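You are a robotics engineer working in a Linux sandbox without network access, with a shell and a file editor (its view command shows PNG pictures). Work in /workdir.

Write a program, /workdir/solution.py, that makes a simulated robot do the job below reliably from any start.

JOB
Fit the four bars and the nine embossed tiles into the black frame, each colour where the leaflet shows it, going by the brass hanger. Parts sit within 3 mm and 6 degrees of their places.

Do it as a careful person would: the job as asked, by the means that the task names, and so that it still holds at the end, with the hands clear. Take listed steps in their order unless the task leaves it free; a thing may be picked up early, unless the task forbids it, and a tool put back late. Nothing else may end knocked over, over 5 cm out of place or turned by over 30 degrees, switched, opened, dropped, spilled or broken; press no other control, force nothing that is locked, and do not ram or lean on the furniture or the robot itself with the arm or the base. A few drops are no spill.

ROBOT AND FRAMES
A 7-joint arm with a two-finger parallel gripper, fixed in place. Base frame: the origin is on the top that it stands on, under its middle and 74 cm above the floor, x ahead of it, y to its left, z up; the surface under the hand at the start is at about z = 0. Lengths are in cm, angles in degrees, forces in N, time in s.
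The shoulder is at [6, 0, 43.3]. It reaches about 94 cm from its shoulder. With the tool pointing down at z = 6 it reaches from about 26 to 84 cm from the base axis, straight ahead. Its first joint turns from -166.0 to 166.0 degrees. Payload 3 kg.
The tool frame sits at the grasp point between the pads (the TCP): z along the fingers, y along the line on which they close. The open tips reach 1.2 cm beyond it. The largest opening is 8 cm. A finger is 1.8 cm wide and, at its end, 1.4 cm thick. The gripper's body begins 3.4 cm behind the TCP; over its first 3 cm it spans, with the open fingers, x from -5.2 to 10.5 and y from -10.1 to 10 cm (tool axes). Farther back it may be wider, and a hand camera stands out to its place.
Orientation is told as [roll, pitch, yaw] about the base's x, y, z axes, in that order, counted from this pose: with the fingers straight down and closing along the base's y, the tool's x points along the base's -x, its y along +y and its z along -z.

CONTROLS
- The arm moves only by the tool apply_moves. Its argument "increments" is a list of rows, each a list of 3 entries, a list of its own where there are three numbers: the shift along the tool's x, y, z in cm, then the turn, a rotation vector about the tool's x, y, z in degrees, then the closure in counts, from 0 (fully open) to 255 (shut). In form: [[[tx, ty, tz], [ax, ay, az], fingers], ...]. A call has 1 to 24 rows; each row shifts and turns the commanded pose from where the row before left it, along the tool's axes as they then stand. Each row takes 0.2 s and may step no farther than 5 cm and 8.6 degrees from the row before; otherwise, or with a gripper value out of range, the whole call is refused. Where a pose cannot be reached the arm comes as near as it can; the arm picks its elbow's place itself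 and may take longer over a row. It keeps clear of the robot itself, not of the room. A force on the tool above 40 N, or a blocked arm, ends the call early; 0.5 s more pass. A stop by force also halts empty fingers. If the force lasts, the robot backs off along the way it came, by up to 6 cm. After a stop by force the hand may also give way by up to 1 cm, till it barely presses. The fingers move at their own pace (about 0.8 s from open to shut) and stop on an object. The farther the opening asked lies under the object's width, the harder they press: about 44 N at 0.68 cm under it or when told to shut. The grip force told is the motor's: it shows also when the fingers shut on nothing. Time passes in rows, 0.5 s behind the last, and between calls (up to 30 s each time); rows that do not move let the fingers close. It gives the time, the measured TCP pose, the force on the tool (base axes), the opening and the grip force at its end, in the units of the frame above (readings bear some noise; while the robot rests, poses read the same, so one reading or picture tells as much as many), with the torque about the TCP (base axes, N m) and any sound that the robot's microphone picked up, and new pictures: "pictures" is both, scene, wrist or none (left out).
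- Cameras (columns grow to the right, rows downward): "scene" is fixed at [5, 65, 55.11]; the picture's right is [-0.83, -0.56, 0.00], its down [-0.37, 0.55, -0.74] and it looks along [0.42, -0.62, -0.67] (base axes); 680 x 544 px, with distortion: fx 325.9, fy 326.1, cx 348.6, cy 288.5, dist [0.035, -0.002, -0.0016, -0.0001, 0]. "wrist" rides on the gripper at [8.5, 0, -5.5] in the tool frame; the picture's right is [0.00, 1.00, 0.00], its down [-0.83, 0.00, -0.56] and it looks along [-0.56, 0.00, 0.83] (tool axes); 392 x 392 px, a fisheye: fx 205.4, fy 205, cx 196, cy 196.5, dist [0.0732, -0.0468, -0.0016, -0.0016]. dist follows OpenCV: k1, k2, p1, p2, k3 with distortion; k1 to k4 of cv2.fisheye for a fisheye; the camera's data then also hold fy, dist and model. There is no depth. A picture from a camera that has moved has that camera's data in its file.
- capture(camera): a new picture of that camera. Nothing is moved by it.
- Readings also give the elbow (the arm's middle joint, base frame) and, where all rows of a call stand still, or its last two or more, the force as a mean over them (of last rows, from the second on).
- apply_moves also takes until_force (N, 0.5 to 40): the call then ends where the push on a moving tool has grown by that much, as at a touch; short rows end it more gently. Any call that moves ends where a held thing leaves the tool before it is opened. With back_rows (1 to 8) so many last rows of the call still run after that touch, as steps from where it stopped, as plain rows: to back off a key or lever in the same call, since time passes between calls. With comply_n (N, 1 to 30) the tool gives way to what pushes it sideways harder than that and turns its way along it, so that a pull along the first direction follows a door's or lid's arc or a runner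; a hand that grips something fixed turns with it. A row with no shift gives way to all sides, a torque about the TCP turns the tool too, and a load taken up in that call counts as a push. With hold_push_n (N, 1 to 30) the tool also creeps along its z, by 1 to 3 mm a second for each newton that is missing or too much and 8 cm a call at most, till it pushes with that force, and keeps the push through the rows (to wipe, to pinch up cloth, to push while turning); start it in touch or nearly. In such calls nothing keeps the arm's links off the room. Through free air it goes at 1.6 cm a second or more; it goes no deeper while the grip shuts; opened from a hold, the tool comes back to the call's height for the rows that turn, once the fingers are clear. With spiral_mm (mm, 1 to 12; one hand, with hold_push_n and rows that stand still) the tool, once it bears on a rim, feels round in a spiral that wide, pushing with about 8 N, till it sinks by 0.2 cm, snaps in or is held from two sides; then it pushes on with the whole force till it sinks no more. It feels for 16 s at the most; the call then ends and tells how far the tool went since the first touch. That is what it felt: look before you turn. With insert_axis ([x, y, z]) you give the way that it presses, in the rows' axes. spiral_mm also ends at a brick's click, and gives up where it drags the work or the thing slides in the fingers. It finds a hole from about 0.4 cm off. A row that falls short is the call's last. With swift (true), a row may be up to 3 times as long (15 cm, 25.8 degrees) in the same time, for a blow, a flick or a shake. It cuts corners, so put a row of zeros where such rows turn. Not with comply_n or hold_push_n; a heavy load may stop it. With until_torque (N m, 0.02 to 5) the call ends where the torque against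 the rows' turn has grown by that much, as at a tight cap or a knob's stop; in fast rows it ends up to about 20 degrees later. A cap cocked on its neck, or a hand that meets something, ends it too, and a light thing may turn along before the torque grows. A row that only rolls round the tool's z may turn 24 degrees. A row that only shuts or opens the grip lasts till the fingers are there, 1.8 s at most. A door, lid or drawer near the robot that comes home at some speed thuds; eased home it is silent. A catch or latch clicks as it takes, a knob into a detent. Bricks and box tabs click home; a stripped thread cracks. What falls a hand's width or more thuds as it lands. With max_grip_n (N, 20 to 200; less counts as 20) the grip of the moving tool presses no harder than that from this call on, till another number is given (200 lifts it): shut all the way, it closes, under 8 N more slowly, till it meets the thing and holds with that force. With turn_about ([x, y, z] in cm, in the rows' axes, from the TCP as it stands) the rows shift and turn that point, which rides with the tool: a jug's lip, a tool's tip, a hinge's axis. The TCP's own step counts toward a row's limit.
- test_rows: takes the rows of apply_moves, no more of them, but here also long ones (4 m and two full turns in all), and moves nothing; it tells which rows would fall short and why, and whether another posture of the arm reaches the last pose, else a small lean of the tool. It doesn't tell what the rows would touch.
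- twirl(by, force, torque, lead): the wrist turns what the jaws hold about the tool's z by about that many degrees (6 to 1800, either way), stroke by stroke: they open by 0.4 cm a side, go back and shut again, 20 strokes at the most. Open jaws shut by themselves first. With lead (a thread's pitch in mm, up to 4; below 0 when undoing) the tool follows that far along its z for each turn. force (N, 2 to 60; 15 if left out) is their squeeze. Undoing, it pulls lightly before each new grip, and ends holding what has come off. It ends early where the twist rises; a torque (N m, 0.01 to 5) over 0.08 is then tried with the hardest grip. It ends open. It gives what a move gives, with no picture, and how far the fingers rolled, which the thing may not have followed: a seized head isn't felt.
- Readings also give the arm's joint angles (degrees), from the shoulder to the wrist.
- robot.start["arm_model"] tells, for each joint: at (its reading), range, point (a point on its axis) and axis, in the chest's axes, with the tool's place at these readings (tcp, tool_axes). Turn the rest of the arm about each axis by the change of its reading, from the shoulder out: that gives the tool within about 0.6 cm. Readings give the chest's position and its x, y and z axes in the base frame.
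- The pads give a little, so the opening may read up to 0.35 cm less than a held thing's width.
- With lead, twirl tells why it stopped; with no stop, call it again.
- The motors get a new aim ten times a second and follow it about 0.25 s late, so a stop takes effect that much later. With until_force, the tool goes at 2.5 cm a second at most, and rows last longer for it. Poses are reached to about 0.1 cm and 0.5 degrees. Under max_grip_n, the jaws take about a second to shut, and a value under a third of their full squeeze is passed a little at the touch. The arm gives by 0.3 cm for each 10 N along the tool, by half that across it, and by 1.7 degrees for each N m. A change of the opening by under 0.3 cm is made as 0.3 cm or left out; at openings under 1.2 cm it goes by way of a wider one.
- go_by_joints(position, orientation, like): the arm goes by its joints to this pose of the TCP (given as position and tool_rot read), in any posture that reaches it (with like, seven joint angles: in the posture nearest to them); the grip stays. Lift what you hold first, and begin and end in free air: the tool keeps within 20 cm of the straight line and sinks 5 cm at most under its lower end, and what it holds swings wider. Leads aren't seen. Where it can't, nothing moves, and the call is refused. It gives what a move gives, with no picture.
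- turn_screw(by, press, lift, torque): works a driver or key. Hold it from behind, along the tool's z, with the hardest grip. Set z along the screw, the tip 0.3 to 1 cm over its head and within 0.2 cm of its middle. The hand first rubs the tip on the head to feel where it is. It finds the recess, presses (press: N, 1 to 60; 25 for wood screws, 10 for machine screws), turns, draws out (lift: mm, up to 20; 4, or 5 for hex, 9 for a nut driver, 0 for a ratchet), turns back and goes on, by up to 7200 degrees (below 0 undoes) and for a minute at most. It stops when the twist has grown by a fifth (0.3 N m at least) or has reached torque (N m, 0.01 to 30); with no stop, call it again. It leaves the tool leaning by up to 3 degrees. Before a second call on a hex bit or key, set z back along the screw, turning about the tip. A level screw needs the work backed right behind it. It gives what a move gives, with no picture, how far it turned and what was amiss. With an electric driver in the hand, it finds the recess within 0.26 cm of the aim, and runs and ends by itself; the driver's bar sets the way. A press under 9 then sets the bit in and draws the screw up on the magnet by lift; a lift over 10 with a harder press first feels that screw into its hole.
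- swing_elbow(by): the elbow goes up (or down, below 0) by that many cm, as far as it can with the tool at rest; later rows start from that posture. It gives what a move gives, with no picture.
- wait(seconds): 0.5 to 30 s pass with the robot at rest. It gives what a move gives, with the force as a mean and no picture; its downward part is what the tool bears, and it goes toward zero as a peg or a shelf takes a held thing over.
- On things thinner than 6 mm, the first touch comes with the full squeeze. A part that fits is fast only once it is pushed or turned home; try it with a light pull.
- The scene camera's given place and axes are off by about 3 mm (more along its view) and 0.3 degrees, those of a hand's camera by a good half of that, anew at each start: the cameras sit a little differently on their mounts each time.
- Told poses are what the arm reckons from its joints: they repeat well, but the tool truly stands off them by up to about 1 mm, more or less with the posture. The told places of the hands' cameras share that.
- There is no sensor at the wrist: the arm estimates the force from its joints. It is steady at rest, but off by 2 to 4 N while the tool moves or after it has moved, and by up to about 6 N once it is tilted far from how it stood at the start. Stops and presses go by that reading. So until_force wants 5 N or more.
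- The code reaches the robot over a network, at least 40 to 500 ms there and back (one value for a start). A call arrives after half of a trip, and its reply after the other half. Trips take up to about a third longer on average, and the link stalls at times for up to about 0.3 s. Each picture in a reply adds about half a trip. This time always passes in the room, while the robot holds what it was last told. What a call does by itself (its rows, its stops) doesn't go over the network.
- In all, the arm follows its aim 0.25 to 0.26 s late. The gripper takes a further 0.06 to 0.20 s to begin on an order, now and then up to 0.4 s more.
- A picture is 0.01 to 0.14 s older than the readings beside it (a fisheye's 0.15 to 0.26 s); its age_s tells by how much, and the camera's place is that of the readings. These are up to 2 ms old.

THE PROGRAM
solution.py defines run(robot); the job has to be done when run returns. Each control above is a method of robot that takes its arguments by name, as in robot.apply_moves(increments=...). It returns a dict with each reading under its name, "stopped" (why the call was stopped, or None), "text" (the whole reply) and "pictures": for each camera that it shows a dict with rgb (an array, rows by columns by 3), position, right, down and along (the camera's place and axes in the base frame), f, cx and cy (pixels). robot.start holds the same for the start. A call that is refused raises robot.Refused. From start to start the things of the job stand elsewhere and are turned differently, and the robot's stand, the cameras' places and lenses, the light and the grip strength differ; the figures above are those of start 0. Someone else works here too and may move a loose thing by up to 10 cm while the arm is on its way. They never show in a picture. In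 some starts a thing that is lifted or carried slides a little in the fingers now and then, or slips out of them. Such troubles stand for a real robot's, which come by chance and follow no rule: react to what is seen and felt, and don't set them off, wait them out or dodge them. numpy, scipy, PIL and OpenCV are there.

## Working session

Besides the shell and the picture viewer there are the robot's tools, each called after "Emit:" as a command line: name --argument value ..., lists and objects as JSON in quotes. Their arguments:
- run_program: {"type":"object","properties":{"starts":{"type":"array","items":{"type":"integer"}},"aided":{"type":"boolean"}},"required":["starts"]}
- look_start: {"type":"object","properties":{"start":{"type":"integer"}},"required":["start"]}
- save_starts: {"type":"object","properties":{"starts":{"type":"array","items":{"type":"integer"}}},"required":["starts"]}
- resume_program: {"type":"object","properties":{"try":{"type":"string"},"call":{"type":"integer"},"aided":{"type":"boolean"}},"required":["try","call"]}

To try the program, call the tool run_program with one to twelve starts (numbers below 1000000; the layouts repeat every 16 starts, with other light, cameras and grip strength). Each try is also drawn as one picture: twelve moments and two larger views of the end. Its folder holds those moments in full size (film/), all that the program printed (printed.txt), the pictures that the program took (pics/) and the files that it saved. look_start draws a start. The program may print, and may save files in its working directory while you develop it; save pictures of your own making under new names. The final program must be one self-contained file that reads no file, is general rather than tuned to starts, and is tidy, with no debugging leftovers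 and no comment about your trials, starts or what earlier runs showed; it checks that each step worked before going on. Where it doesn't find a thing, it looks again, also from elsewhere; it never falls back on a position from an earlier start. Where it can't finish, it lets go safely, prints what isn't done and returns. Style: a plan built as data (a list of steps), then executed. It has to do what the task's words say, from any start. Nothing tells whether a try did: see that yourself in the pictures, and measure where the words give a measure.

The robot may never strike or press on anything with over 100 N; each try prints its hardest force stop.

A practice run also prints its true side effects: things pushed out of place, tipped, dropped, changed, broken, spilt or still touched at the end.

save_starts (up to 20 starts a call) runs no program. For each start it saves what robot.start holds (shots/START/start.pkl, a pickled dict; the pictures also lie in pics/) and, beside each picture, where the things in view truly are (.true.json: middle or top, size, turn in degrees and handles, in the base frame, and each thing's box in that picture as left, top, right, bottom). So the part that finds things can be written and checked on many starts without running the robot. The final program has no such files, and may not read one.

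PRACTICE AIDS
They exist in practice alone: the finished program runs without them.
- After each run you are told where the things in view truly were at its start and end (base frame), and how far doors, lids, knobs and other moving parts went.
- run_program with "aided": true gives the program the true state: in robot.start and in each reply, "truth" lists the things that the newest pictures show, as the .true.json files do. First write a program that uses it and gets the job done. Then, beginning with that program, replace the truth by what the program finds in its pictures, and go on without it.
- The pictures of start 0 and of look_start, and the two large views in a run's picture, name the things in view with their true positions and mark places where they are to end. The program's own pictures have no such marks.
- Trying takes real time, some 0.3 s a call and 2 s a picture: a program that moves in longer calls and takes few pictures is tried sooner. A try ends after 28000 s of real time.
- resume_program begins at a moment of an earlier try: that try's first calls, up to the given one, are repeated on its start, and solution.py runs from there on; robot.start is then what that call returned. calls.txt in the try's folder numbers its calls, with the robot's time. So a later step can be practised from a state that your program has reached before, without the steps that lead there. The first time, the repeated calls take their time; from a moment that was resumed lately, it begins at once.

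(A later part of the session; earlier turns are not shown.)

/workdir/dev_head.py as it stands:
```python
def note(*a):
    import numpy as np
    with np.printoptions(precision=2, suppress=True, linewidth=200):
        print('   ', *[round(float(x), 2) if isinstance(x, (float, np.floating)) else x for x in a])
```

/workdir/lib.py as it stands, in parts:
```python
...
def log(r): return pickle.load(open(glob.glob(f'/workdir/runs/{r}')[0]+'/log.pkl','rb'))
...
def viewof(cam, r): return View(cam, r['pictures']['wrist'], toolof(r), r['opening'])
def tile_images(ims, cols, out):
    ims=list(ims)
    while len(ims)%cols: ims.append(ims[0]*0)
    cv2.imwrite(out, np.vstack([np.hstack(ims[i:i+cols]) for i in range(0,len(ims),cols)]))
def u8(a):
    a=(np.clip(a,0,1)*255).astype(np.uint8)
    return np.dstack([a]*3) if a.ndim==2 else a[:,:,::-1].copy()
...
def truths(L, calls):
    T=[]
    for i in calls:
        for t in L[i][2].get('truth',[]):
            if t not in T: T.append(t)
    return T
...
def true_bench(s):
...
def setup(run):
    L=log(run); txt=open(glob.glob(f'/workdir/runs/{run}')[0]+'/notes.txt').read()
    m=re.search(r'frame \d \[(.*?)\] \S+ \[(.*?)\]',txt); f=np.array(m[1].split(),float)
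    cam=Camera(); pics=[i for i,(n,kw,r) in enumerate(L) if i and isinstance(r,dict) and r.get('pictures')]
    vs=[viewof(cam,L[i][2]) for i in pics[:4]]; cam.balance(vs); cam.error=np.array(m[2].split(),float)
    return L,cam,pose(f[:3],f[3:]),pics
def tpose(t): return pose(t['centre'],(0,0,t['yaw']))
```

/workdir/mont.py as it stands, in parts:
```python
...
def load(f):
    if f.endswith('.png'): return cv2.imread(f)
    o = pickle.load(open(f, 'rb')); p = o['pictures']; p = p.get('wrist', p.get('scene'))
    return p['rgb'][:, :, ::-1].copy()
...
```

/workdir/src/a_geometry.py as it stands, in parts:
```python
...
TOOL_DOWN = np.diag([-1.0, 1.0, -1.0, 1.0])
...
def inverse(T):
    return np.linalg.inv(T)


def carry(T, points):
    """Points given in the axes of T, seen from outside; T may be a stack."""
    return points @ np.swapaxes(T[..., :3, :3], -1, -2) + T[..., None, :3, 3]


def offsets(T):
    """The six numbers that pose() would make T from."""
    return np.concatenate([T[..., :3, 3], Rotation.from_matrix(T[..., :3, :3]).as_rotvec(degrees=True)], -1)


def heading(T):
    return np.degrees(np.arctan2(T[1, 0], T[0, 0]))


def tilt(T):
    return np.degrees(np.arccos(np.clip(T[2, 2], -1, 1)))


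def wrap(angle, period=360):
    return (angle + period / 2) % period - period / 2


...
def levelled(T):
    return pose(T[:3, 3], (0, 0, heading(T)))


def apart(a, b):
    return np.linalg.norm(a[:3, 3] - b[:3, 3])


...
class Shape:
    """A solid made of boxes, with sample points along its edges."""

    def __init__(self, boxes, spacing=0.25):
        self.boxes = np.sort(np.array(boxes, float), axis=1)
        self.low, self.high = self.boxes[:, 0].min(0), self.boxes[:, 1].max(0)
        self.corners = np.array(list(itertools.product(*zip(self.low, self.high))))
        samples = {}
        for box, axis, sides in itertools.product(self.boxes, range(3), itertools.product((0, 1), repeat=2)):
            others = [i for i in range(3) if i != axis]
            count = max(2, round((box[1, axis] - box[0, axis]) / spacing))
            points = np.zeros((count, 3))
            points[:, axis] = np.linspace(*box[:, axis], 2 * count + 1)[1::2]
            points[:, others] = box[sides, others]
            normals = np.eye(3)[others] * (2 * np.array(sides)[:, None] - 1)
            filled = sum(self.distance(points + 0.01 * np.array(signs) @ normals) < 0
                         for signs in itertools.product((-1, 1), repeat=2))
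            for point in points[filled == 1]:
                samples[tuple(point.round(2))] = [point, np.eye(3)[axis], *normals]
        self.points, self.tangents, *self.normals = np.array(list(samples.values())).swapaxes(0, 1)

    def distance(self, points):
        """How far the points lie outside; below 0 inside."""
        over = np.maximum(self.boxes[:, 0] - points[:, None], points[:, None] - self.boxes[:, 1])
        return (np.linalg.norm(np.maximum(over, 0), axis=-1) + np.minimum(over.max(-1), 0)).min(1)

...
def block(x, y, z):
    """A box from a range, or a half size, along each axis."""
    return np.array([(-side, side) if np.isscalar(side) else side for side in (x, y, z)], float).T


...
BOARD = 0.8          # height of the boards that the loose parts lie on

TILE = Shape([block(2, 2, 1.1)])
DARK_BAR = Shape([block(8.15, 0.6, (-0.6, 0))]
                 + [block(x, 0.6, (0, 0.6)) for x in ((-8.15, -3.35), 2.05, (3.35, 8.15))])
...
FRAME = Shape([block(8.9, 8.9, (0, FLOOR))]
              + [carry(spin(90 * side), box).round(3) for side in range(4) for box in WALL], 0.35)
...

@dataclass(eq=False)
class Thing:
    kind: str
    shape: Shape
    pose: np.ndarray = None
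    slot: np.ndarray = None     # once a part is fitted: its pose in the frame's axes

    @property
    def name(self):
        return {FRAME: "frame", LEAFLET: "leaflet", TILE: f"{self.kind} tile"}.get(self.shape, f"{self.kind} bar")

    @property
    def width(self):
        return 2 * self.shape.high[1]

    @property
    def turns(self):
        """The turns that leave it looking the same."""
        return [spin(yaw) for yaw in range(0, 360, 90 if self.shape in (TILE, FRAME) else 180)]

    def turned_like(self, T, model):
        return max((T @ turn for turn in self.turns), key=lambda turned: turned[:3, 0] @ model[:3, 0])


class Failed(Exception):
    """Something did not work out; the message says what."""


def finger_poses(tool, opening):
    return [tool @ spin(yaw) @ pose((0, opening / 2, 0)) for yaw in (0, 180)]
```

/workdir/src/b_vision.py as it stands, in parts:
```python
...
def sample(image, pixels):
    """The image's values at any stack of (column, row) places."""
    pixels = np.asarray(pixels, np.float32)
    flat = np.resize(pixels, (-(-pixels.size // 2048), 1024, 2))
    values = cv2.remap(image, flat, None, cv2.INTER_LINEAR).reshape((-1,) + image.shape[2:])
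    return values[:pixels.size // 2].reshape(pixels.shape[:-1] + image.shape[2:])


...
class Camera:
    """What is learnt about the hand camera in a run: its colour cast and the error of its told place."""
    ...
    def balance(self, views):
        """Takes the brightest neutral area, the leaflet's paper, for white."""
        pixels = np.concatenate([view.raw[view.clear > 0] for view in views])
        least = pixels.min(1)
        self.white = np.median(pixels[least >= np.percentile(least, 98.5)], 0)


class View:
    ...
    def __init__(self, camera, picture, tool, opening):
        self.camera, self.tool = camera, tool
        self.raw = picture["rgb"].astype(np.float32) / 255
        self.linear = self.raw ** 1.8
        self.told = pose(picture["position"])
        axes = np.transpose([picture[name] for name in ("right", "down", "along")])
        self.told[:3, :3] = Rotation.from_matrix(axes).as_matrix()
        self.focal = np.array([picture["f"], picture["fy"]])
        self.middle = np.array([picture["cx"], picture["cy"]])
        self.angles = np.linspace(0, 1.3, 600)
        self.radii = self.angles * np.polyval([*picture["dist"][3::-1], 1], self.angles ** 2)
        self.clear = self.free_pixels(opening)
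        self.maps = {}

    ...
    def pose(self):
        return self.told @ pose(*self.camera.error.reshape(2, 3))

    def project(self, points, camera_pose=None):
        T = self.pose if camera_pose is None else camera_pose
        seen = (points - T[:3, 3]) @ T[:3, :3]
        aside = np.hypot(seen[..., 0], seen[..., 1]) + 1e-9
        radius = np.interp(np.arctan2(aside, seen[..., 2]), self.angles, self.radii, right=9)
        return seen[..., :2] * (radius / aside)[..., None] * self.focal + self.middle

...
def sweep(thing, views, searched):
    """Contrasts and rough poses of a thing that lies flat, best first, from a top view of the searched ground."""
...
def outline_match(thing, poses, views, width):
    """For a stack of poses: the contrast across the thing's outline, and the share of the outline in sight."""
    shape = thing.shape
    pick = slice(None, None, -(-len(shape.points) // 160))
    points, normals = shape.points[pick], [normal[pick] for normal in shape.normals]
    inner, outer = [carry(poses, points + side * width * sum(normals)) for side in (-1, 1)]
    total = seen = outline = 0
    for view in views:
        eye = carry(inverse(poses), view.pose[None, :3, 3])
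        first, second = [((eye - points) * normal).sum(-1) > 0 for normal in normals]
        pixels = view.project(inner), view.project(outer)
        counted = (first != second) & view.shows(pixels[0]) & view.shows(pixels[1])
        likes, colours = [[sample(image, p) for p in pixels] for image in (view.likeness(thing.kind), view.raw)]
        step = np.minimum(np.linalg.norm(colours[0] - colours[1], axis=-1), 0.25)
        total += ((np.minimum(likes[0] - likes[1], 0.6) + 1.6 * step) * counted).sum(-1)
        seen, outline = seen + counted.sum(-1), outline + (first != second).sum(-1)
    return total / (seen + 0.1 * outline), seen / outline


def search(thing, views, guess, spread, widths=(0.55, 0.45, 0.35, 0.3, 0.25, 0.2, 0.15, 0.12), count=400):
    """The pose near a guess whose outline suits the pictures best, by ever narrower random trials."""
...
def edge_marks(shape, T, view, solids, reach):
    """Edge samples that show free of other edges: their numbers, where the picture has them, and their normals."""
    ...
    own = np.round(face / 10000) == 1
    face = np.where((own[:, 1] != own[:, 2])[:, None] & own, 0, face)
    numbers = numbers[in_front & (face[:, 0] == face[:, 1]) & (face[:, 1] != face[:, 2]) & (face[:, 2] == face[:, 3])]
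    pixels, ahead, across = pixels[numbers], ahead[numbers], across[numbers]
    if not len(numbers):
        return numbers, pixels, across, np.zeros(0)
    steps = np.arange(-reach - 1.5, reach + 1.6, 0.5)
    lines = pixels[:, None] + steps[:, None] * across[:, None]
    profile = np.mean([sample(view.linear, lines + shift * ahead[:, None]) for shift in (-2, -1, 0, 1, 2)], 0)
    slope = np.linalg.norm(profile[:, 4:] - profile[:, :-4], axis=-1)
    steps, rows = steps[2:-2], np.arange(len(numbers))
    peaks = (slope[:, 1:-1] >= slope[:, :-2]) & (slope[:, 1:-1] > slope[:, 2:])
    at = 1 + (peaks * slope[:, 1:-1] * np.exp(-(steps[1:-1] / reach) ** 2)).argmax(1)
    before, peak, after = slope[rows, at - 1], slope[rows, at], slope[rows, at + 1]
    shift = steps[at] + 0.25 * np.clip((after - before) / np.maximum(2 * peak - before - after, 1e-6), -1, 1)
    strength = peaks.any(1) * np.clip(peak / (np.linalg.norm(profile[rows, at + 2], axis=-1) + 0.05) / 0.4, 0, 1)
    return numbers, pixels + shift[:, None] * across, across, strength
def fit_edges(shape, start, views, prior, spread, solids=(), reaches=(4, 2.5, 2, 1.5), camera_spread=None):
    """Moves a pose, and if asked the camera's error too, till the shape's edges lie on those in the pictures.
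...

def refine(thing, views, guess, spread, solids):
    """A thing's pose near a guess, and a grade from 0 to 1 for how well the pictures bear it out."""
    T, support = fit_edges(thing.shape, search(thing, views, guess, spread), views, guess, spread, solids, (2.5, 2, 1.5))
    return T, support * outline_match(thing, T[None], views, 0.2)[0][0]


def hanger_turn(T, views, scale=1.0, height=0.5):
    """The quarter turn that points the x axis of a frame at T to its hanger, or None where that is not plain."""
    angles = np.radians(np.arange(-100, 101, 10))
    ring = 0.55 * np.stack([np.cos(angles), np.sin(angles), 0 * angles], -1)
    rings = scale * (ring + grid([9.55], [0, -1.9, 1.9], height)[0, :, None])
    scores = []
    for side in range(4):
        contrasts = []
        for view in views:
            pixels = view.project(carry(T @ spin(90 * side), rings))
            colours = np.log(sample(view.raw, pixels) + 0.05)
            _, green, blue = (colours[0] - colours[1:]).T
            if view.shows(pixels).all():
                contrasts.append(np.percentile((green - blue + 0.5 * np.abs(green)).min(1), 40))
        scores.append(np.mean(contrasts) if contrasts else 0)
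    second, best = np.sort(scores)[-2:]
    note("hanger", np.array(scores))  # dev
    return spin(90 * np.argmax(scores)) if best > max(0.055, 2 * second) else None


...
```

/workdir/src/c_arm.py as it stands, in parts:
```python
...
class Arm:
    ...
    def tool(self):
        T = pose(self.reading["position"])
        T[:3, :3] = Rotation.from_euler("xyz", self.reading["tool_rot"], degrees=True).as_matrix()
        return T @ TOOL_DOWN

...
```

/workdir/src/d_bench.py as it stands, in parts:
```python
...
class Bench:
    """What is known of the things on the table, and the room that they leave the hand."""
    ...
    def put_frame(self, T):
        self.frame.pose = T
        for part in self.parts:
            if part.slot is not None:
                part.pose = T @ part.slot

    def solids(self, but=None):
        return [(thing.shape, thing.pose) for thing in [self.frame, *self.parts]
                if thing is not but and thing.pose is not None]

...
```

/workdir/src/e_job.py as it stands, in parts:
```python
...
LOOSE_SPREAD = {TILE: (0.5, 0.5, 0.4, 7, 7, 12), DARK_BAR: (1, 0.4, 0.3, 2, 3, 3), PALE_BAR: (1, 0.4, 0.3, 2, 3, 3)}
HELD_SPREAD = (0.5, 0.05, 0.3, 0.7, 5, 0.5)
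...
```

View /workdir/m.png

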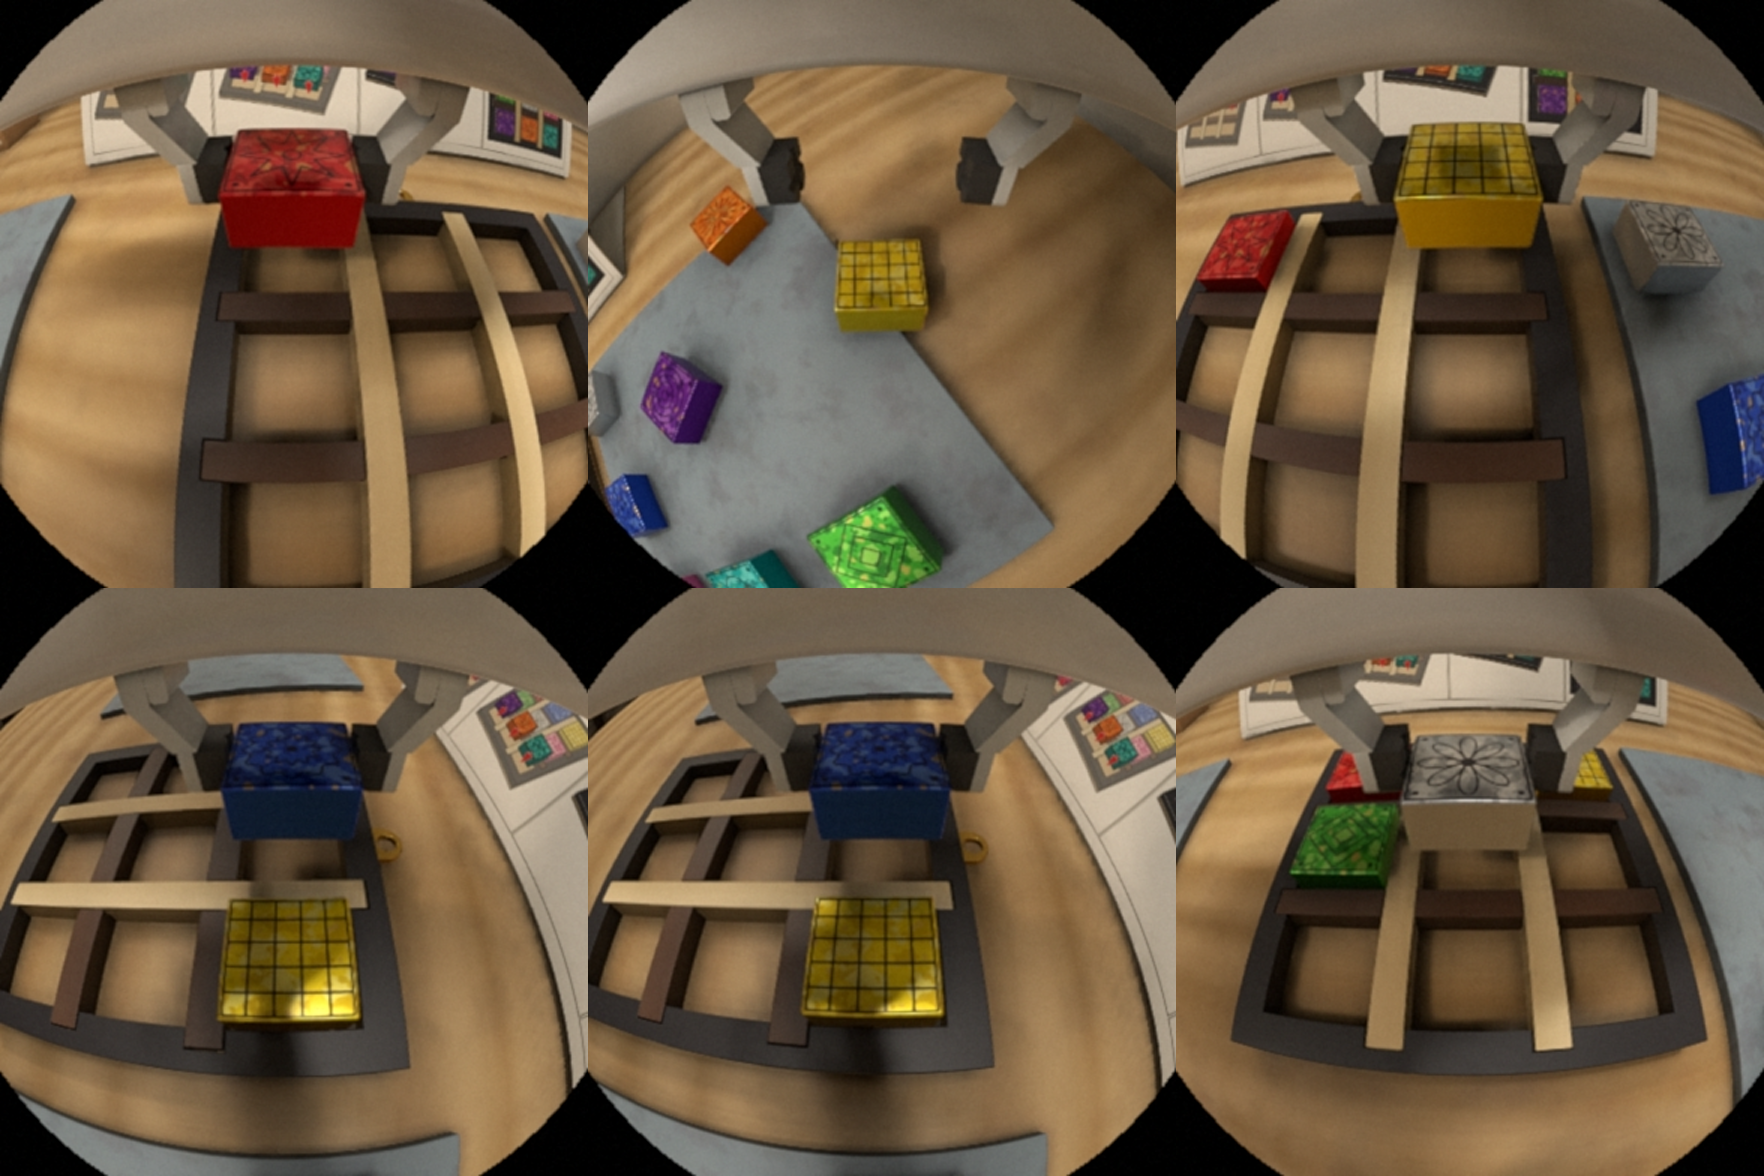

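```bash
cd /workdir; export OMP_NUM_THREADS=1; cat > t8.py <<'EOF'
from lib import *
L,cam,F,pics=setup('011_start0')
ims=[]
for i,nm in ((108,'red'),(207,'blue'),(303,'silver'),(241,'green'),(128,'yellow'),(198,'yellow')):
    r=L[i][2]; v=viewof(cam,r)
    t=[t for t in r['truth'] if t['name'].startswith(nm)][0]
    T=tpose(t)
    c=v.project(T[None,:3,3])[0]
    sc=5; im=cv2.resize(u8(v.raw**0.7),None,fx=sc,fy=sc,interpolation=cv2.INTER_CUBIC)
    for p in v.project(carry(T,TILE.corners)):
        x,y=((p+.5)*sc).astype(int); cv2.circle(im,(x,y),2,(0,255,0),-1)
    x0,y0=((c-62)*sc).astype(int)
    ims.append(im[y0:y0+124*sc,x0:x0+124*sc][::-1,::-1])
tile_images(ims,3,'m.png')
EOF
python3 t8.py
```

```text
(no output)
```

View /workdir/m.png

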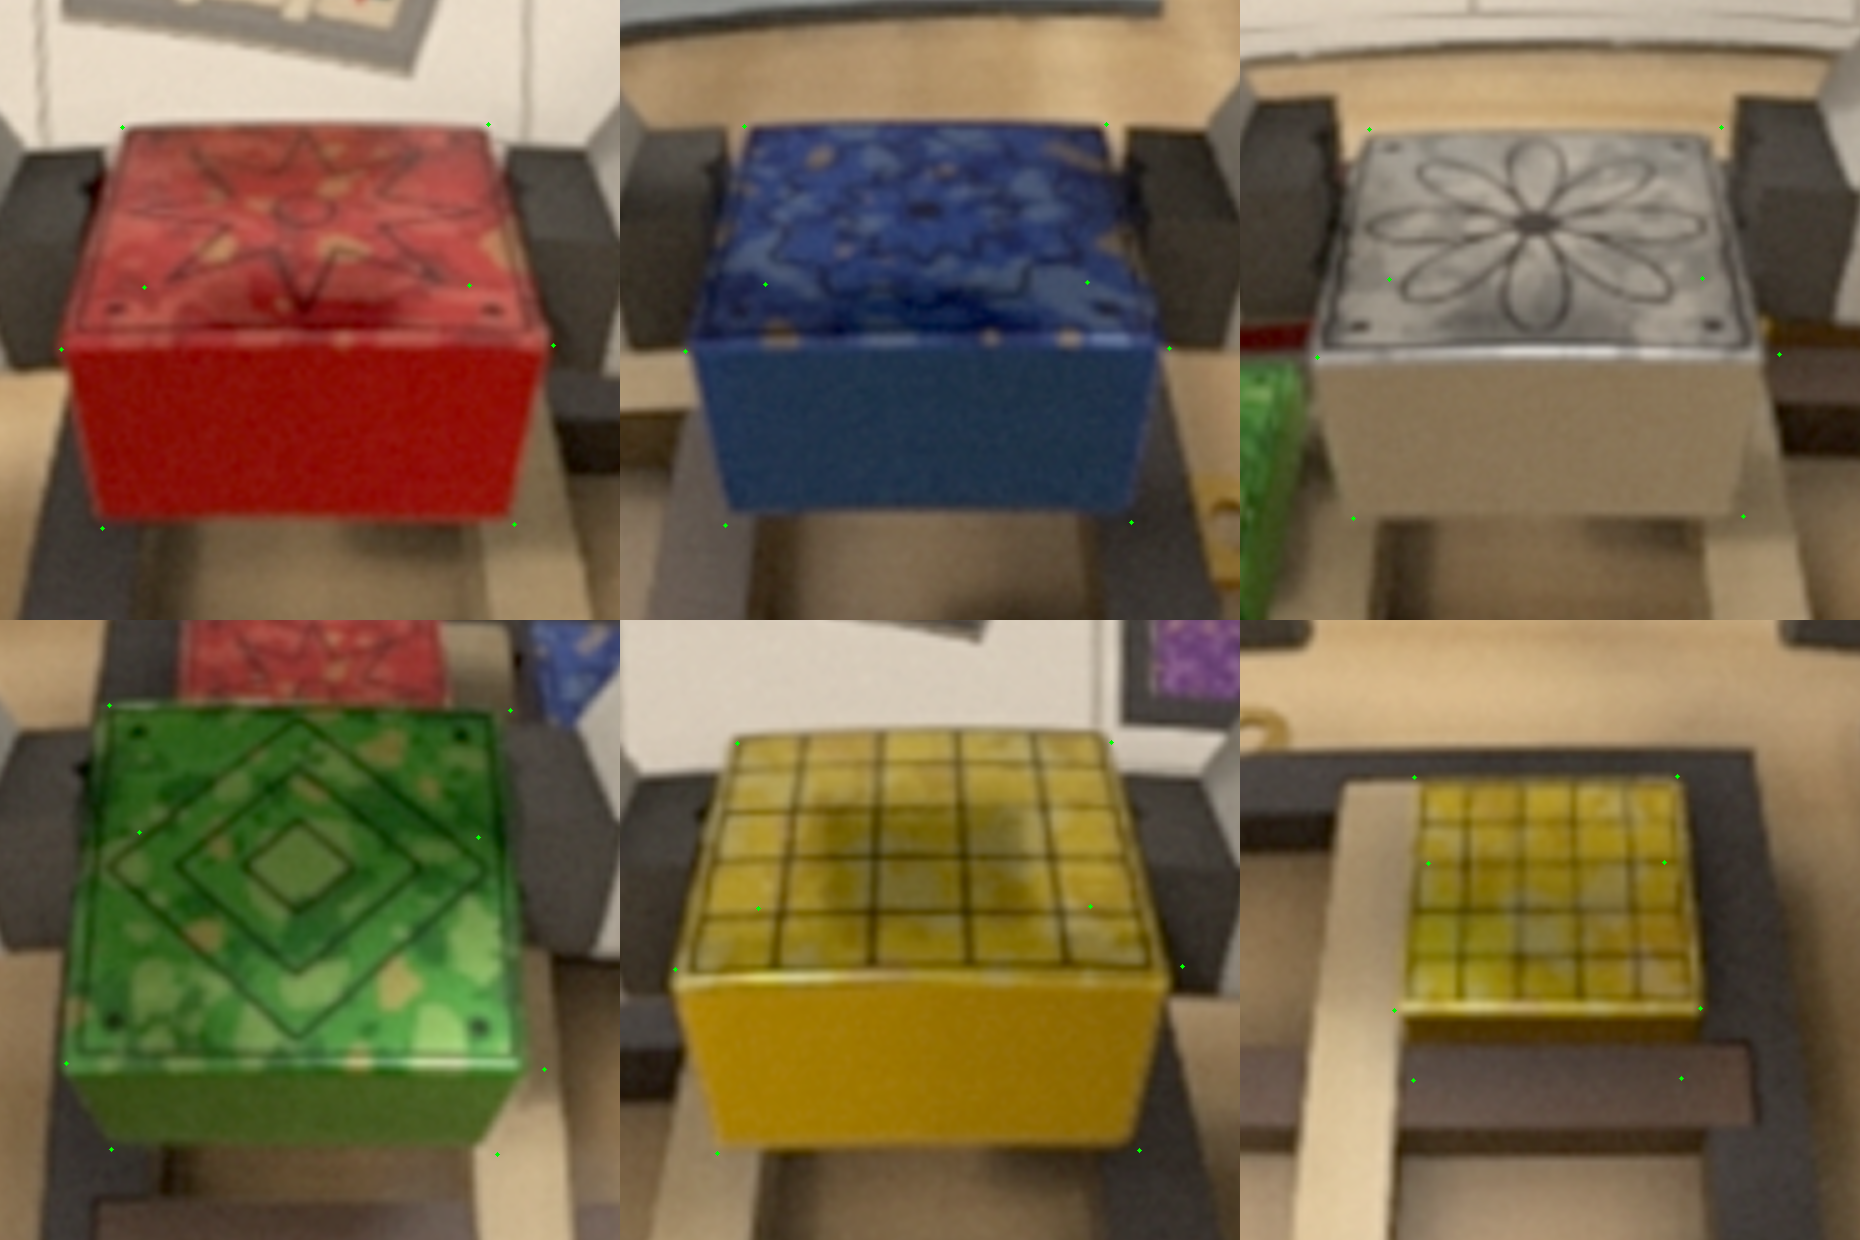

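```bash
cd /workdir; ls runs; export OMP_NUM_THREADS=1; cat > t9.py <<'EOF'
from lib import *
import os
for d in sorted(glob.glob('runs/*')):
    if not os.path.exists(d+'/log.pkl'): continue
    L=pickle.load(open(d+'/log.pkl','rb'))
    p=[i for i,(n,kw,r) in enumerate(L) if isinstance(r,dict) and r.get('pictures') and 'truth' in r]
    print(d,len(L),len(p))
EOF
python3 t9.py
```

```text
002_start1
003_start0
004_start14
005_start0
006_start0
006_start1
006_start13
006_start2
006_start3
006_start4
006_start5
006_start9
007_start0
008_start0
009_start0
010_start0
011_start0
runs/006_start0 12 10
runs/006_start1 12 10
runs/006_start13 12 10
runs/006_start2 12 10
runs/006_start3 12 10
runs/006_start4 12 10
runs/006_start5 12 10
runs/006_start9 12 10
runs/007_start0 82 0
runs/008_start0 65 0
runs/009_start0 26 9
runs/010_start0 130 27
runs/011_start0 304 56
```

```bash
cd /workdir; export OMP_NUM_THREADS=1; cat > t10.py <<'EOF'
from lib import *
import lib
L,cam,F,pics=setup('011_start0')
cases=[]
for i in pics:
    r=L[i][2]; v=viewof(cam,r)
    for t in r['truth']:
        if 'embossed' in t['name'] and t['tilt']<=0:
            T=tpose(t); loc=(inverse(v.tool)@T)[:3,3]
            if abs(loc[1])<1 and abs(loc[0])<1.5 and loc[2]<9 and (T[2,3]>4 or abs(T[2,3]-1.9)<.05):
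                th=Thing(t['name'].split()[0],TILE); T=th.turned_like(T,v.tool@TOOL_DOWN)
                cases.append((i,v,th,T))
def test(shape,close=0,verbose=True):
    E=[]
    for i,v,th,T in cases:
        lin=v.raw**1.8
        v.linear=cv2.morphologyEx(lin,cv2.MORPH_CLOSE,np.ones((close,close))) if close else lin
        held=T[2,3]>4
        Tf,s=fit_edges(shape,T,[v],T,HELD_SPREAD if held else np.multiply(LOOSE_SPREAD[TILE],.6),[],(2.5,2,1.5))
        e=offsets(inverse(T)@Tf); E.append(e)
        if verbose: print(i,th.kind,'H' if held else ' ',e,round(s,2))
    E=np.array(E); print('mean',E.mean(0),'sd',E.std(0))
if __name__=='__main__':
    test(TILE)
    for top in (1.1,1.0):
      for c in (0,3,5):
        print(top,c); test(Shape([block(2,2,(-1.1,top))]),c,top==1.0 and c==3)
EOF
python3 t10.py
```

```text
101 red   [ 0.11  0.05 -0.19  0.11 -1.56 -0.58] 0.92
108 red H [ 0.12  0.04 -0.07  0.28 -0.94 -0.2 ] 0.77
200 blue   [ 0.14  0.05 -0.22  0.29 -1.33 -0.19] 0.93
207 blue H [ 0.29  0.03 -0.16  0.04 -1.61 -0.13] 0.83
234 green   [-0.09  0.   -0.09 -1.48  2.93 -1.48] 0.57
255 pink   [ 0.11 -0.04 -0.15  0.39  0.92  0.53] 0.74
269 pink   [ 0.14 -0.03 -0.17 -0.47  0.53  0.29] 0.82
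283 pink   [ 0.14 -0.05 -0.05 -0.08 -1.68 -0.1 ] 0.86
296 silver   [-0.    0.09  0.07  0.47 -1.39  0.33] 0.55
303 silver H [ 0.03  0.08 -0.04  0.13  1.5  -0.2 ] 0.82
mean [ 0.1   0.02 -0.11 -0.03 -0.26 -0.17] sd [0.1  0.05 0.08 0.54 1.54 0.53]
1.1 0
mean [ 0.1   0.02 -0.11 -0.03 -0.26 -0.17] sd [0.1  0.05 0.08 0.54 1.54 0.53]
1.1 3
mean [ 0.1   0.02 -0.1  -0.11 -0.39 -0.16] sd [0.09 0.05 0.07 0.77 1.42 0.53]
1.1 5
mean [ 0.1   0.02 -0.1  -0.08 -0.46 -0.14] sd [0.09 0.05 0.06 0.73 1.44 0.48]
1.0 0
mean [ 0.08 -0.01 -0.02 -0.24 -0.25 -0.36] sd [0.13 0.05 0.1  0.82 1.31 0.59]
1.0 3
101 red   [ 0.03  0.06 -0.03  0.6  -0.6  -0.24] 0.93
108 red H [-0.    0.02  0.09  0.47 -0.55 -0.26] 0.89
200 blue   [ 0.06  0.05 -0.05  0.27 -0.57 -0.14] 0.94
207 blue H [ 0.11 -0.01  0.04  0.03 -0.93 -0.03] 0.92
234 green   [-0.06  0.   -0.03 -2.32  1.71 -1.54] 0.6
255 pink   [ 0.08 -0.04 -0.03  0.41  1.33  0.36] 0.78
269 pink   [ 0.11 -0.04 -0.04 -1.05  0.93 -0.13] 0.87
283 pink   [ 0.09 -0.05  0.05 -0.53 -0.52 -0.22] 0.89
296 silver   [ 0.06  0.09  0.13  0.79 -1.98  0.53] 0.53
303 silver H [-0.05  0.05  0.08  0.12  0.14 -0.13] 0.82
mean [ 0.04  0.01  0.02 -0.12 -0.1  -0.18] sd [0.06 0.05 0.06 0.9  1.07 0.52]
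1.0 5
mean [ 0.05  0.01  0.02 -0.04 -0.18 -0.14] sd [0.06 0.05 0.05 0.74 1.13 0.43]
```

```bash
cd /workdir; cat t5.py; python3 - <<'EOF'
from lib import *
L=log('011_start0')
for i in (36,56,76,99):
    print(i,[(t['name'],t['centre'],t['yaw'],t['tilt']) for t in L[i][2]['truth'] if 'bar' in t['name'] and t['centre'][1]<30 or 'frame' in t['name']])
import json
for s in range(16):
    TR=[]
    for f in glob.glob(f'/workdir/shots/{s}/pics/*scene*.true.json'):
        j=json.load(open(f)); TR+= j if isinstance(j,list) else j.get('things',j.get('truth'))
    print(s,[(t['name'].split()[0],t['centre'][2],t['tilt']) for t in TR if ('embossed' in t['name'] and (t['tilt'] or abs(t['centre'][2]-1.9)>.05)) or (' bar' in t['name'] and 'board' not in t['name'] and (t['tilt'] or abs(t['centre'][2]-1.4)>.05))])
EOF
```

```text
from lib import *
for s in map(int,sys.argv[1:]):
    L=log(f'006_start{s}'); cam=Camera(); vs=[viewof(cam,L[i][2]) for i in (2,3,4,5)]; cam.balance(vs); TR=truths(L,(2,3,4,5))
    fv=[viewof(cam,L[i][2]) for i in (6,7,8,9)]
    c=sweep(Thing('dark',FRAME),vs,lambda g:(g[...,0]>16)&(g[...,0]<50))[0][1]
    T,_=fit_edges(FRAME,c,fv,c,[1,1,.02,.1,.1,5],reaches=(9,5,3,2,1.5),camera_spread=[.2]*3+[.25]*3)
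    print(s,cam.error,heading(T@hanger_turn(T,fv)))
    if s>3: continue
    t0=time.time(); P=find_leaflet(Thing('paper',LEAFLET),vs)
    r=read_leaflet(P,viewof(cam,L[11][2])); print('   ',r and (' '.join(c[:3] for c in r[0].values()),r[1]),round(time.time()-t0,1))
36 [('tile frame', [31.4, 17.9, 0.9], -88.0, 0), ('dark bar', [33.5, 18.0, 1.2], -88.0, 0)]
56 [('tile frame', [31.7, 17.9, 0.9], -88.0, 0), ('dark bar', [33.7, 18.1, 1.2], -88.0, 0), ('dark bar', [28.4, 17.9, 1.2], -88.0, 0)]
76 [('tile frame', [31.8, 18.2, 0.9], -88.0, 0), ('dark bar', [33.9, 18.2, 1.2], -88.0, 0), ('dark bar', [28.5, 18.1, 1.2], -88.0, 0), ('pale bar', [31.1, 20.9, 1.2], 2.0, 0)]
99 [('tile frame', [32.0, 18.4, 0.9], -88.0, 0), ('dark bar', [34.0, 18.5, 1.2], -88.0, 0), ('dark bar', [28.6, 18.3, 1.2], -88.0, 0), ('pale bar', [31.2, 21.1, 1.2], 2.0, 0), ('pale bar', [31.4, 15.7, 1.2], 2.0, 0)]
0 [('yellow', 1.8, 17)]
1 []
2 [('dark', 1.1, 5), ('orange', 1.7, 18)]
3 [('green', 1.8, 20)]
4 [('orange', 1.6, 12), ('silver', 1.7, 18)]
5 [('orange', 1.7, 17), ('blue', 1.7, 16)]
6 [('dark', 1.1, 7), ('orange', 1.6, 14)]
7 [('orange', 1.7, 15)]
8 [('dark', 1.1, 7), ('orange', 1.8, 19), ('blue', 1.6, 17)]
9 [('orange', 1.7, 18), ('red', 1.8, 16)]
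10 [('dark', 1.3, 6), ('orange', 1.8, 16), ('red', 1.6, 16)]
11 [('dark', 1.3, 6), ('silver', 1.6, 13), ('red', 1.7, 18)]
12 [('dark', 1.3, 5)]
13 []
14 [('orange', 1.5, 10), ('yellow', 1.8, 18)]
15 [('silver', 1.7, 14), ('red', 1.6, 13)]
```

```bash
cd /workdir; python3 - <<'EOF'
import re
p='src/a_geometry.py'; s=open(p).read()
s=s.replace('''    """A solid made of boxes, with sample points along its edges."""

    def __init__(self, boxes, spacing=0.25):
        self.boxes = np.sort(np.array(boxes, float), axis=1)
        self.low, self.high = self.boxes[:, 0].min(0), self.boxes[:, 1].max(0)
        self.corners = np.array(list(itertools.product(*zip(self.low, self.high))))
''','''    """A solid made of boxes, with sample points along its edges; a crown on top takes room but shows no edges."""

    def __init__(self, boxes, spacing=0.25, crown=0.0):
        self.boxes = self.bulk = np.sort(np.array(boxes, float), axis=1)
''')
s=s.replace('''np.array(list(samples.values())).swapaxes(0, 1)
''','''np.array(list(samples.values())).swapaxes(0, 1)
        self.bulk = self.boxes + [(0, 0, 0), (0, 0, crown)]
        self.low, self.high = self.bulk[:, 0].min(0), self.bulk[:, 1].max(0)
        self.corners = np.array(list(itertools.product(*zip(self.low, self.high))))
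''')
s=s.replace('''over = np.maximum(self.boxes[:, 0] - points[:, None], points[:, None] - self.boxes[:, 1])''','''over = np.maximum(self.bulk[:, 0] - points[:, None], points[:, None] - self.bulk[:, 1])''')
s=s.replace('''TILE = Shape([block(2, 2, 1.1)])
''','''TILE = Shape([block(2, 2, (-1.1, 1.0))], crown=0.1)
TILE_FACE = Shape([block(2, 2, (0.98, 1.0))])
''')
open(p,'w').write(s)
p='src/b_vision.py'; s=open(p).read()
s=s.replace('''        self.linear = self.raw ** 1.8
''','''        self.linear = self.raw ** 1.8
        self.unlined = cv2.morphologyEx(self.linear, cv2.MORPH_CLOSE, np.ones((3, 3)))      # without engraved lines
''')
s=s.replace('''    profile = np.mean([sample(view.linear, lines''','''    image = view.unlined if shape is TILE else view.linear
    profile = np.mean([sample(image, lines''')
s=s.replace('''    shape = thing.shape
    pick = slice''','''    shape = TILE_FACE if thing.kind == "silver" else thing.shape      # its sides mirror what lies round it
    pick = slice''')
old=s[s.index('def refine('):s.index('def hanger_turn')]
new='''@dataclass
class Sighting:
    pose: np.ndarray
    grade: float        # from 0 to 1: how well the pictures bear it out


def best_of(sightings):
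    return max(sightings, key=lambda sighting: sighting.grade, default=Sighting(None, 0))


def sight(thing, views, start, prior, spread, solids, favour=1.0):
    T, support = fit_edges(thing.shape, start, views, prior, spread, solids, (3, 2, 1.5))
    return Sighting(T, favour * support * outline_match(thing, T[None], views, 0.2)[0][0])


def sight_near(thing, views, guess, spread, solids):
    return best_of(sight(thing, views, start, guess, spread, solids)
                   for start in (guess, search(thing, views, guess, spread)))


def sight_lying(part, views, guess, spread, solids):
    """A loose part near a guess; it is taken to lie flat on the table or a board unless it plainly does not."""
    sightings = [sight_near(part, views, guess, spread, solids)]
    T = sightings[0].pose
    ray = T[:3, 3] - min((view.pose for view in views), key=lambda eye: apart(eye, T))[:3, 3]
    for rise in part.shape.high[2] + np.array([0, BOARD]) - T[2, 3]:
        if abs(rise) < 0.6:
            flat = pose(ray * rise / ray[2]) @ levelled(T)
            sightings.append(sight(part, views, flat, flat, (1, 1, 0.01, 0.01, 0.01, 3), solids, 1.15))
    return best_of(sightings)


'''
s=s.replace(old,new)
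open(p,'w').write(s)
EOF
cat > t3.py <<'EOF'
from lib import *
for s in map(int,sys.argv[1:]):
    t0=time.time()
    L=log(f'006_start{s}'); cam=Camera(); vs=[viewof(cam,L[i][2]) for i in (2,3,4,5)]; cam.balance(vs); TR=truths(L,(2,3,4,5))
    fv=[viewof(cam,L[i][2]) for i in (6,7,8,9)]
    c=sweep(Thing('dark',FRAME),vs,lambda g:(g[...,0]>16)&(g[...,0]<50))[0][1]
    F,_=fit_edges(FRAME,c,fv,c,[1,1,.02,.1,.1,5],reaches=(9,5,3,2,1.5),camera_spread=[.2]*3+[.25]*3)
    b=Bench(); b.put_frame(F); b.leaflet.pose=true_bench(s).leaflet.pose
    out=[]
    for p in b.parts[4:]:
        t=[t for t in TR if t['name'].startswith(p.kind)][0]; T=tpose(t)
        g=min((g for c,g in sweep(p,vs,b.open_ground)[:5]),key=lambda g:apart(g,T))
        a=sight_near(p,vs,g,LOOSE_SPREAD[TILE],b.solids()); r=sight_lying(p,vs,g,LOOSE_SPREAD[TILE],b.solids())
        e=r.pose[:3,3]-T[:3,3]
        if p.kind=='silver' or t['tilt'] or abs(e).max()>.15 or tilt(r.pose)>1: print(s,p.kind,e,round(wrap(heading(r.pose)-t['yaw'],90),1),'tilt',t['tilt'],round(tilt(r.pose),1),round(tilt(a.pose),1),'grade',round(r.grade,2),round(a.grade,2))
EOF
export OMP_NUM_THREADS=1; (python3 t3.py 0 1 2 3 > o1.txt 2>&1 & python3 t3.py 4 5 9 13 > o2.txt 2>&1; wait); cat o1.txt o2.txt
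```

```text
0 yellow [-0.02 -0.03 -0.19] -0.5 tilt 17 18.6 18.6 grade 0.47 0.47
0 teal [-0.11 -0.14 -0.35] -5.5 tilt 0 8.8 8.8 grade 0.42 0.42
0 pink [ 0.02  0.04 -0.1 ] -0.4 tilt 0 2.4 2.4 grade 0.53 0.53
0 silver [-0.03  0.05 -0.11] 0.4 tilt 0 4.3 4.3 grade 0.55 0.55
1 red [ 0.12 -0.16  0.  ] -1.1 tilt 0 0.0 2.1 grade 0.83 0.71
1 orange [ 0.05 -0.16 -0.  ] 0.4 tilt 0 0.0 2.5 grade 0.42 0.38
1 silver [ 0.1  -0.07  0.  ] -0.1 tilt 0 0.0 2.1 grade 0.38 0.36
2 orange [ 0.15 -0.08 -0.07] -0.4 tilt 18 16.1 16.1 grade 0.67 0.67
2 yellow [ 0.08 -0.11 -0.29] -0.6 tilt 0 1.2 1.2 grade 0.4 0.4
2 teal [ 0.2  -0.06 -0.05] 2.0 tilt 0 3.4 3.4 grade 0.43 0.43
2 pink [ 0.17  0.05 -0.  ] 0.9 tilt 0 0.0 2.8 grade 0.53 0.51
2 silver [ 0.11  0.04 -0.  ] 0.3 tilt 0 0.0 2.3 grade 0.49 0.41
3 green [ 0.03 -0.08 -0.11] 0.1 tilt 20 17.8 17.8 grade 0.68 0.68
3 pink [ 0.08 -0.07 -0.04] -0.1 tilt 0 5.6 5.6 grade 0.54 0.54
3 silver [-0.    0.01 -0.  ] 0.7 tilt 0 0.0 5.4 grade 0.41 0.35
4 orange [-0.06 -0.18 -0.04] -0.9 tilt 12 12.7 12.7 grade 0.53 0.53
4 yellow [ 0.04 -0.62 -0.71] -1.6 tilt 0 6.6 6.6 grade 0.48 0.48
4 purple [-0.19 -0.06 -0.  ] -0.7 tilt 0 0.0 0.7 grade 0.58 0.54
4 pink [-0.49  0.09 -0.  ] -0.7 tilt 0 0.0 2.8 grade 0.37 0.36
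4 silver [-0.13 -0.12  0.03] 0.7 tilt 18 16.0 16.0 grade 0.41 0.41
5 orange [-0.16  0.02  0.16] 1.4 tilt 17 14.3 14.3 grade 0.52 0.52
5 blue [-0.11  0.09 -0.  ] -1.9 tilt 16 15.6 15.6 grade 0.54 0.54
5 silver [-0.05 -0.   -0.  ] 0.2 tilt 0 0.0 3.9 grade 0.39 0.39
9 red [-0.07 -0.   -0.02] -0.3 tilt 16 15.7 15.7 grade 0.71 0.71
9 orange [-0.03 -0.02 -0.03] -0.2 tilt 18 17.8 17.8 grade 0.67 0.67
9 teal [ 0.03 -0.02 -0.  ] 0.2 tilt 0 4.8 4.8 grade 0.58 0.58
9 pink [-0.04 -0.01 -0.09] -1.4 tilt 0 3.8 3.8 grade 0.5 0.5
9 silver [-0.09  0.09 -0.  ] 0.7 tilt 0 0.0 3.8 grade 0.58 0.5
13 teal [ 0.11 -0.06 -0.21] -0.8 tilt 0 3.2 3.2 grade 0.41 0.41
13 pink [-0.27  0.06  0.  ] -0.7 tilt 0 0.0 5.6 grade 0.53 0.5
13 silver [-0.01  0.04 -0.  ] -0.8 tilt 0 0.0 1.8 grade 0.49 0.46
```

```bash
cd /workdir; python3 - <<'EOF'
p='src/b_vision.py'; s=open(p).read()
s=s.replace('''    for rise in part.shape.high[2] + np.array([0, BOARD]) - T[2, 3]:
        if abs(rise) < 0.6:
            flat = pose(ray * rise / ray[2]) @ levelled(T)
            sightings.append(sight(part, views, flat, flat, (1, 1, 0.01, 0.01, 0.01, 3), solids, 1.15))
''','''    could_lean = tilt(T) > np.degrees(BOARD / np.linalg.norm(2 * part.shape.high[:2]))
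    for rise in part.shape.high[2] + np.array([0, BOARD]) - T[2, 3]:
        if abs(rise) < 0.8:
            flat = pose(ray * rise / ray[2]) @ levelled(T)
            sightings.append(sight(part, views, flat, flat, (1, 1, 0.01, 0.01, 0.01, 3), solids, 1.1 if could_lean else 1.6))
''')
open(p,'w').write(s)
EOF
export OMP_NUM_THREADS=1; (python3 t3.py 0 1 2 3 > o1.txt 2>&1 & python3 t3.py 4 5 9 13 > o2.txt 2>&1; wait); cat o1.txt o2.txt | grep -v 'tilt 0 0.0'; cat > t11.py <<'EOF'
from lib import *
L,cam,F,pics=setup('011_start0')
for i,nm in ((101,'red'),(108,'red'),(121,'yellow'),(128,'yellow'),(142,'yellow'),(156,'yellow'),(200,'blue'),(207,'blue'),(221,'blue'),(234,'green'),(241,'green'),(255,'pink'),(269,'pink'),(296,'silver'),(303,'silver')):
    r=L[i][2]; v=viewof(cam,r); t=[t for t in r['truth'] if t['name'].startswith(nm)][0]
    th=Thing(nm,TILE); T=th.turned_like(tpose(t),v.tool@TOOL_DOWN)
    if T[2,3]>4: a=sight_near(th,[v],T@pose((.15,0,.1),(0,3,0)),HELD_SPREAD,[])
    else: a=sight_lying(th,[v],(T if not t['tilt'] else v.tool@pose((0,0,7))@TOOL_DOWN)@pose((.15,.1,.1),(2,3,2)),np.multiply(LOOSE_SPREAD[TILE],.6),[])
    print(i,nm,'H' if T[2,3]>4 else ' ',offsets(inverse(T)@a.pose),t['tilt'],round(a.grade,2))
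EOF
python3 t11.py
```

```text
0 yellow [-0.02 -0.03 -0.19] -0.5 tilt 17 18.6 18.6 grade 0.47 0.47
0 teal [-0.11 -0.14 -0.35] -5.5 tilt 0 8.8 8.8 grade 0.42 0.42
2 orange [ 0.15 -0.08 -0.07] -0.4 tilt 18 16.1 16.1 grade 0.67 0.67
3 green [ 0.03 -0.08 -0.11] 0.1 tilt 20 17.8 17.8 grade 0.68 0.68
4 orange [-0.06 -0.18 -0.04] -0.9 tilt 12 12.7 12.7 grade 0.53 0.53
4 silver [-0.13 -0.12  0.03] 0.7 tilt 18 16.0 16.0 grade 0.41 0.41
5 orange [-0.16  0.02  0.16] 1.4 tilt 17 14.3 14.3 grade 0.52 0.52
5 blue [-0.11  0.09 -0.  ] -1.9 tilt 16 15.6 15.6 grade 0.54 0.54
9 red [-0.07 -0.   -0.02] -0.3 tilt 16 15.7 15.7 grade 0.71 0.71
9 orange [-0.03 -0.02 -0.03] -0.2 tilt 18 17.8 17.8 grade 0.67 0.67
101 red   [ 0.01  0.06 -0.    0.   -0.   -0.42] 0 1.31
108 red H [ 0.    0.02  0.09  0.47 -0.54 -0.26] 0 0.73
121 yellow   [ 0.01 -0.03 -0.04 12.42 16.37  0.74] 16 0.65
128 yellow H [ 0.03  0.08  0.12 -0.25 -4.   -0.02] 5 0.61
142 yellow H [ 0.15  0.03 -0.08  0.24 -0.62 -0.12] 5 0.57
156 yellow H [ 0.09  0.07  0.08  0.3  -3.32 -0.25] 3 0.68
200 blue   [ 0.02  0.05 -0.    0.   -0.   -0.17] 0 1.26
207 blue H [ 0.11 -0.01  0.05  0.01 -0.91 -0.01] 0 0.72
221 blue H [ 0.04 -0.05  0.17  0.12 -0.82  0.08] 2 0.67
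234 green   [ 0.24  0.14 -0.8  -0.   -0.   -1.04] 0 0.86
241 green H [ 0.11  0.11  0.06 -0.14  4.91 -0.23] 3 0.52
255 pink   [ 0.11 -0.05  0.    0.    0.   -0.16] 0 0.95
269 pink   [ 0.11 -0.03 -0.   -0.    0.    0.11] 0 1.09
296 silver   [ 0.08  0.07  0.   -0.   -0.    0.15] 0 0.53
303 silver H [-0.05  0.05  0.08  0.13  0.23 -0.13] 0 0.58
```

```bash
cd /workdir; export OMP_NUM_THREADS=1; cat > t12.py <<'EOF'
from lib import *
L,cam,F,pics=setup('011_start0')
ims=[]
def crop(v,T,shape=TILE,w=45,sc=7):
    c=v.project(T[None,:3,3])[0]
    im=cv2.resize(u8(v.raw**0.7),None,fx=sc,fy=sc,interpolation=cv2.INTER_CUBIC)
    n,f,a,st=edge_marks(shape,T,v,[],2)
    for p in v.project(carry(T,shape.points[n])):
        x,y=((p+.5)*sc).astype(int); cv2.circle(im,(x,y),2,(0,255,255),-1)
    for p,s in zip(f,st):
        x,y=((p+.5)*sc).astype(int); cv2.circle(im,(x,y),2,(0,0,255) if s>.25 else (255,0,0),-1)
    x0,y0=((c-w)*sc).astype(int)
    return cv2.resize(im[y0:y0+2*w*sc,x0:x0+2*w*sc][::-1,::-1],(600,600))
for i,nm in ((234,'green'),(121,'yellow'),(255,'pink'),(142,'yellow'),(241,'green'),(296,'silver')):
    r=L[i][2]; v=viewof(cam,r); t=[t for t in r['truth'] if t['name'].startswith(nm)][0]
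    th=Thing(nm,TILE); T=th.turned_like(tpose(t),v.tool@TOOL_DOWN)
    if T[2,3]>4: a=sight_near(th,[v],T@pose((.15,0,.1),(0,3,0)),HELD_SPREAD,[])
    else: a=sight_lying(th,[v],(T if not t['tilt'] else v.tool@pose((0,0,7))@TOOL_DOWN)@pose((.15,.1,.1),(2,3,2)),np.multiply(LOOSE_SPREAD[TILE],.6),[])
    ims.append(crop(v,a.pose,w=60 if T[2,3]>4 else 42))
tile_images(ims,3,'m.png')
EOF
python3 t12.py
```

```text
(no output)
```

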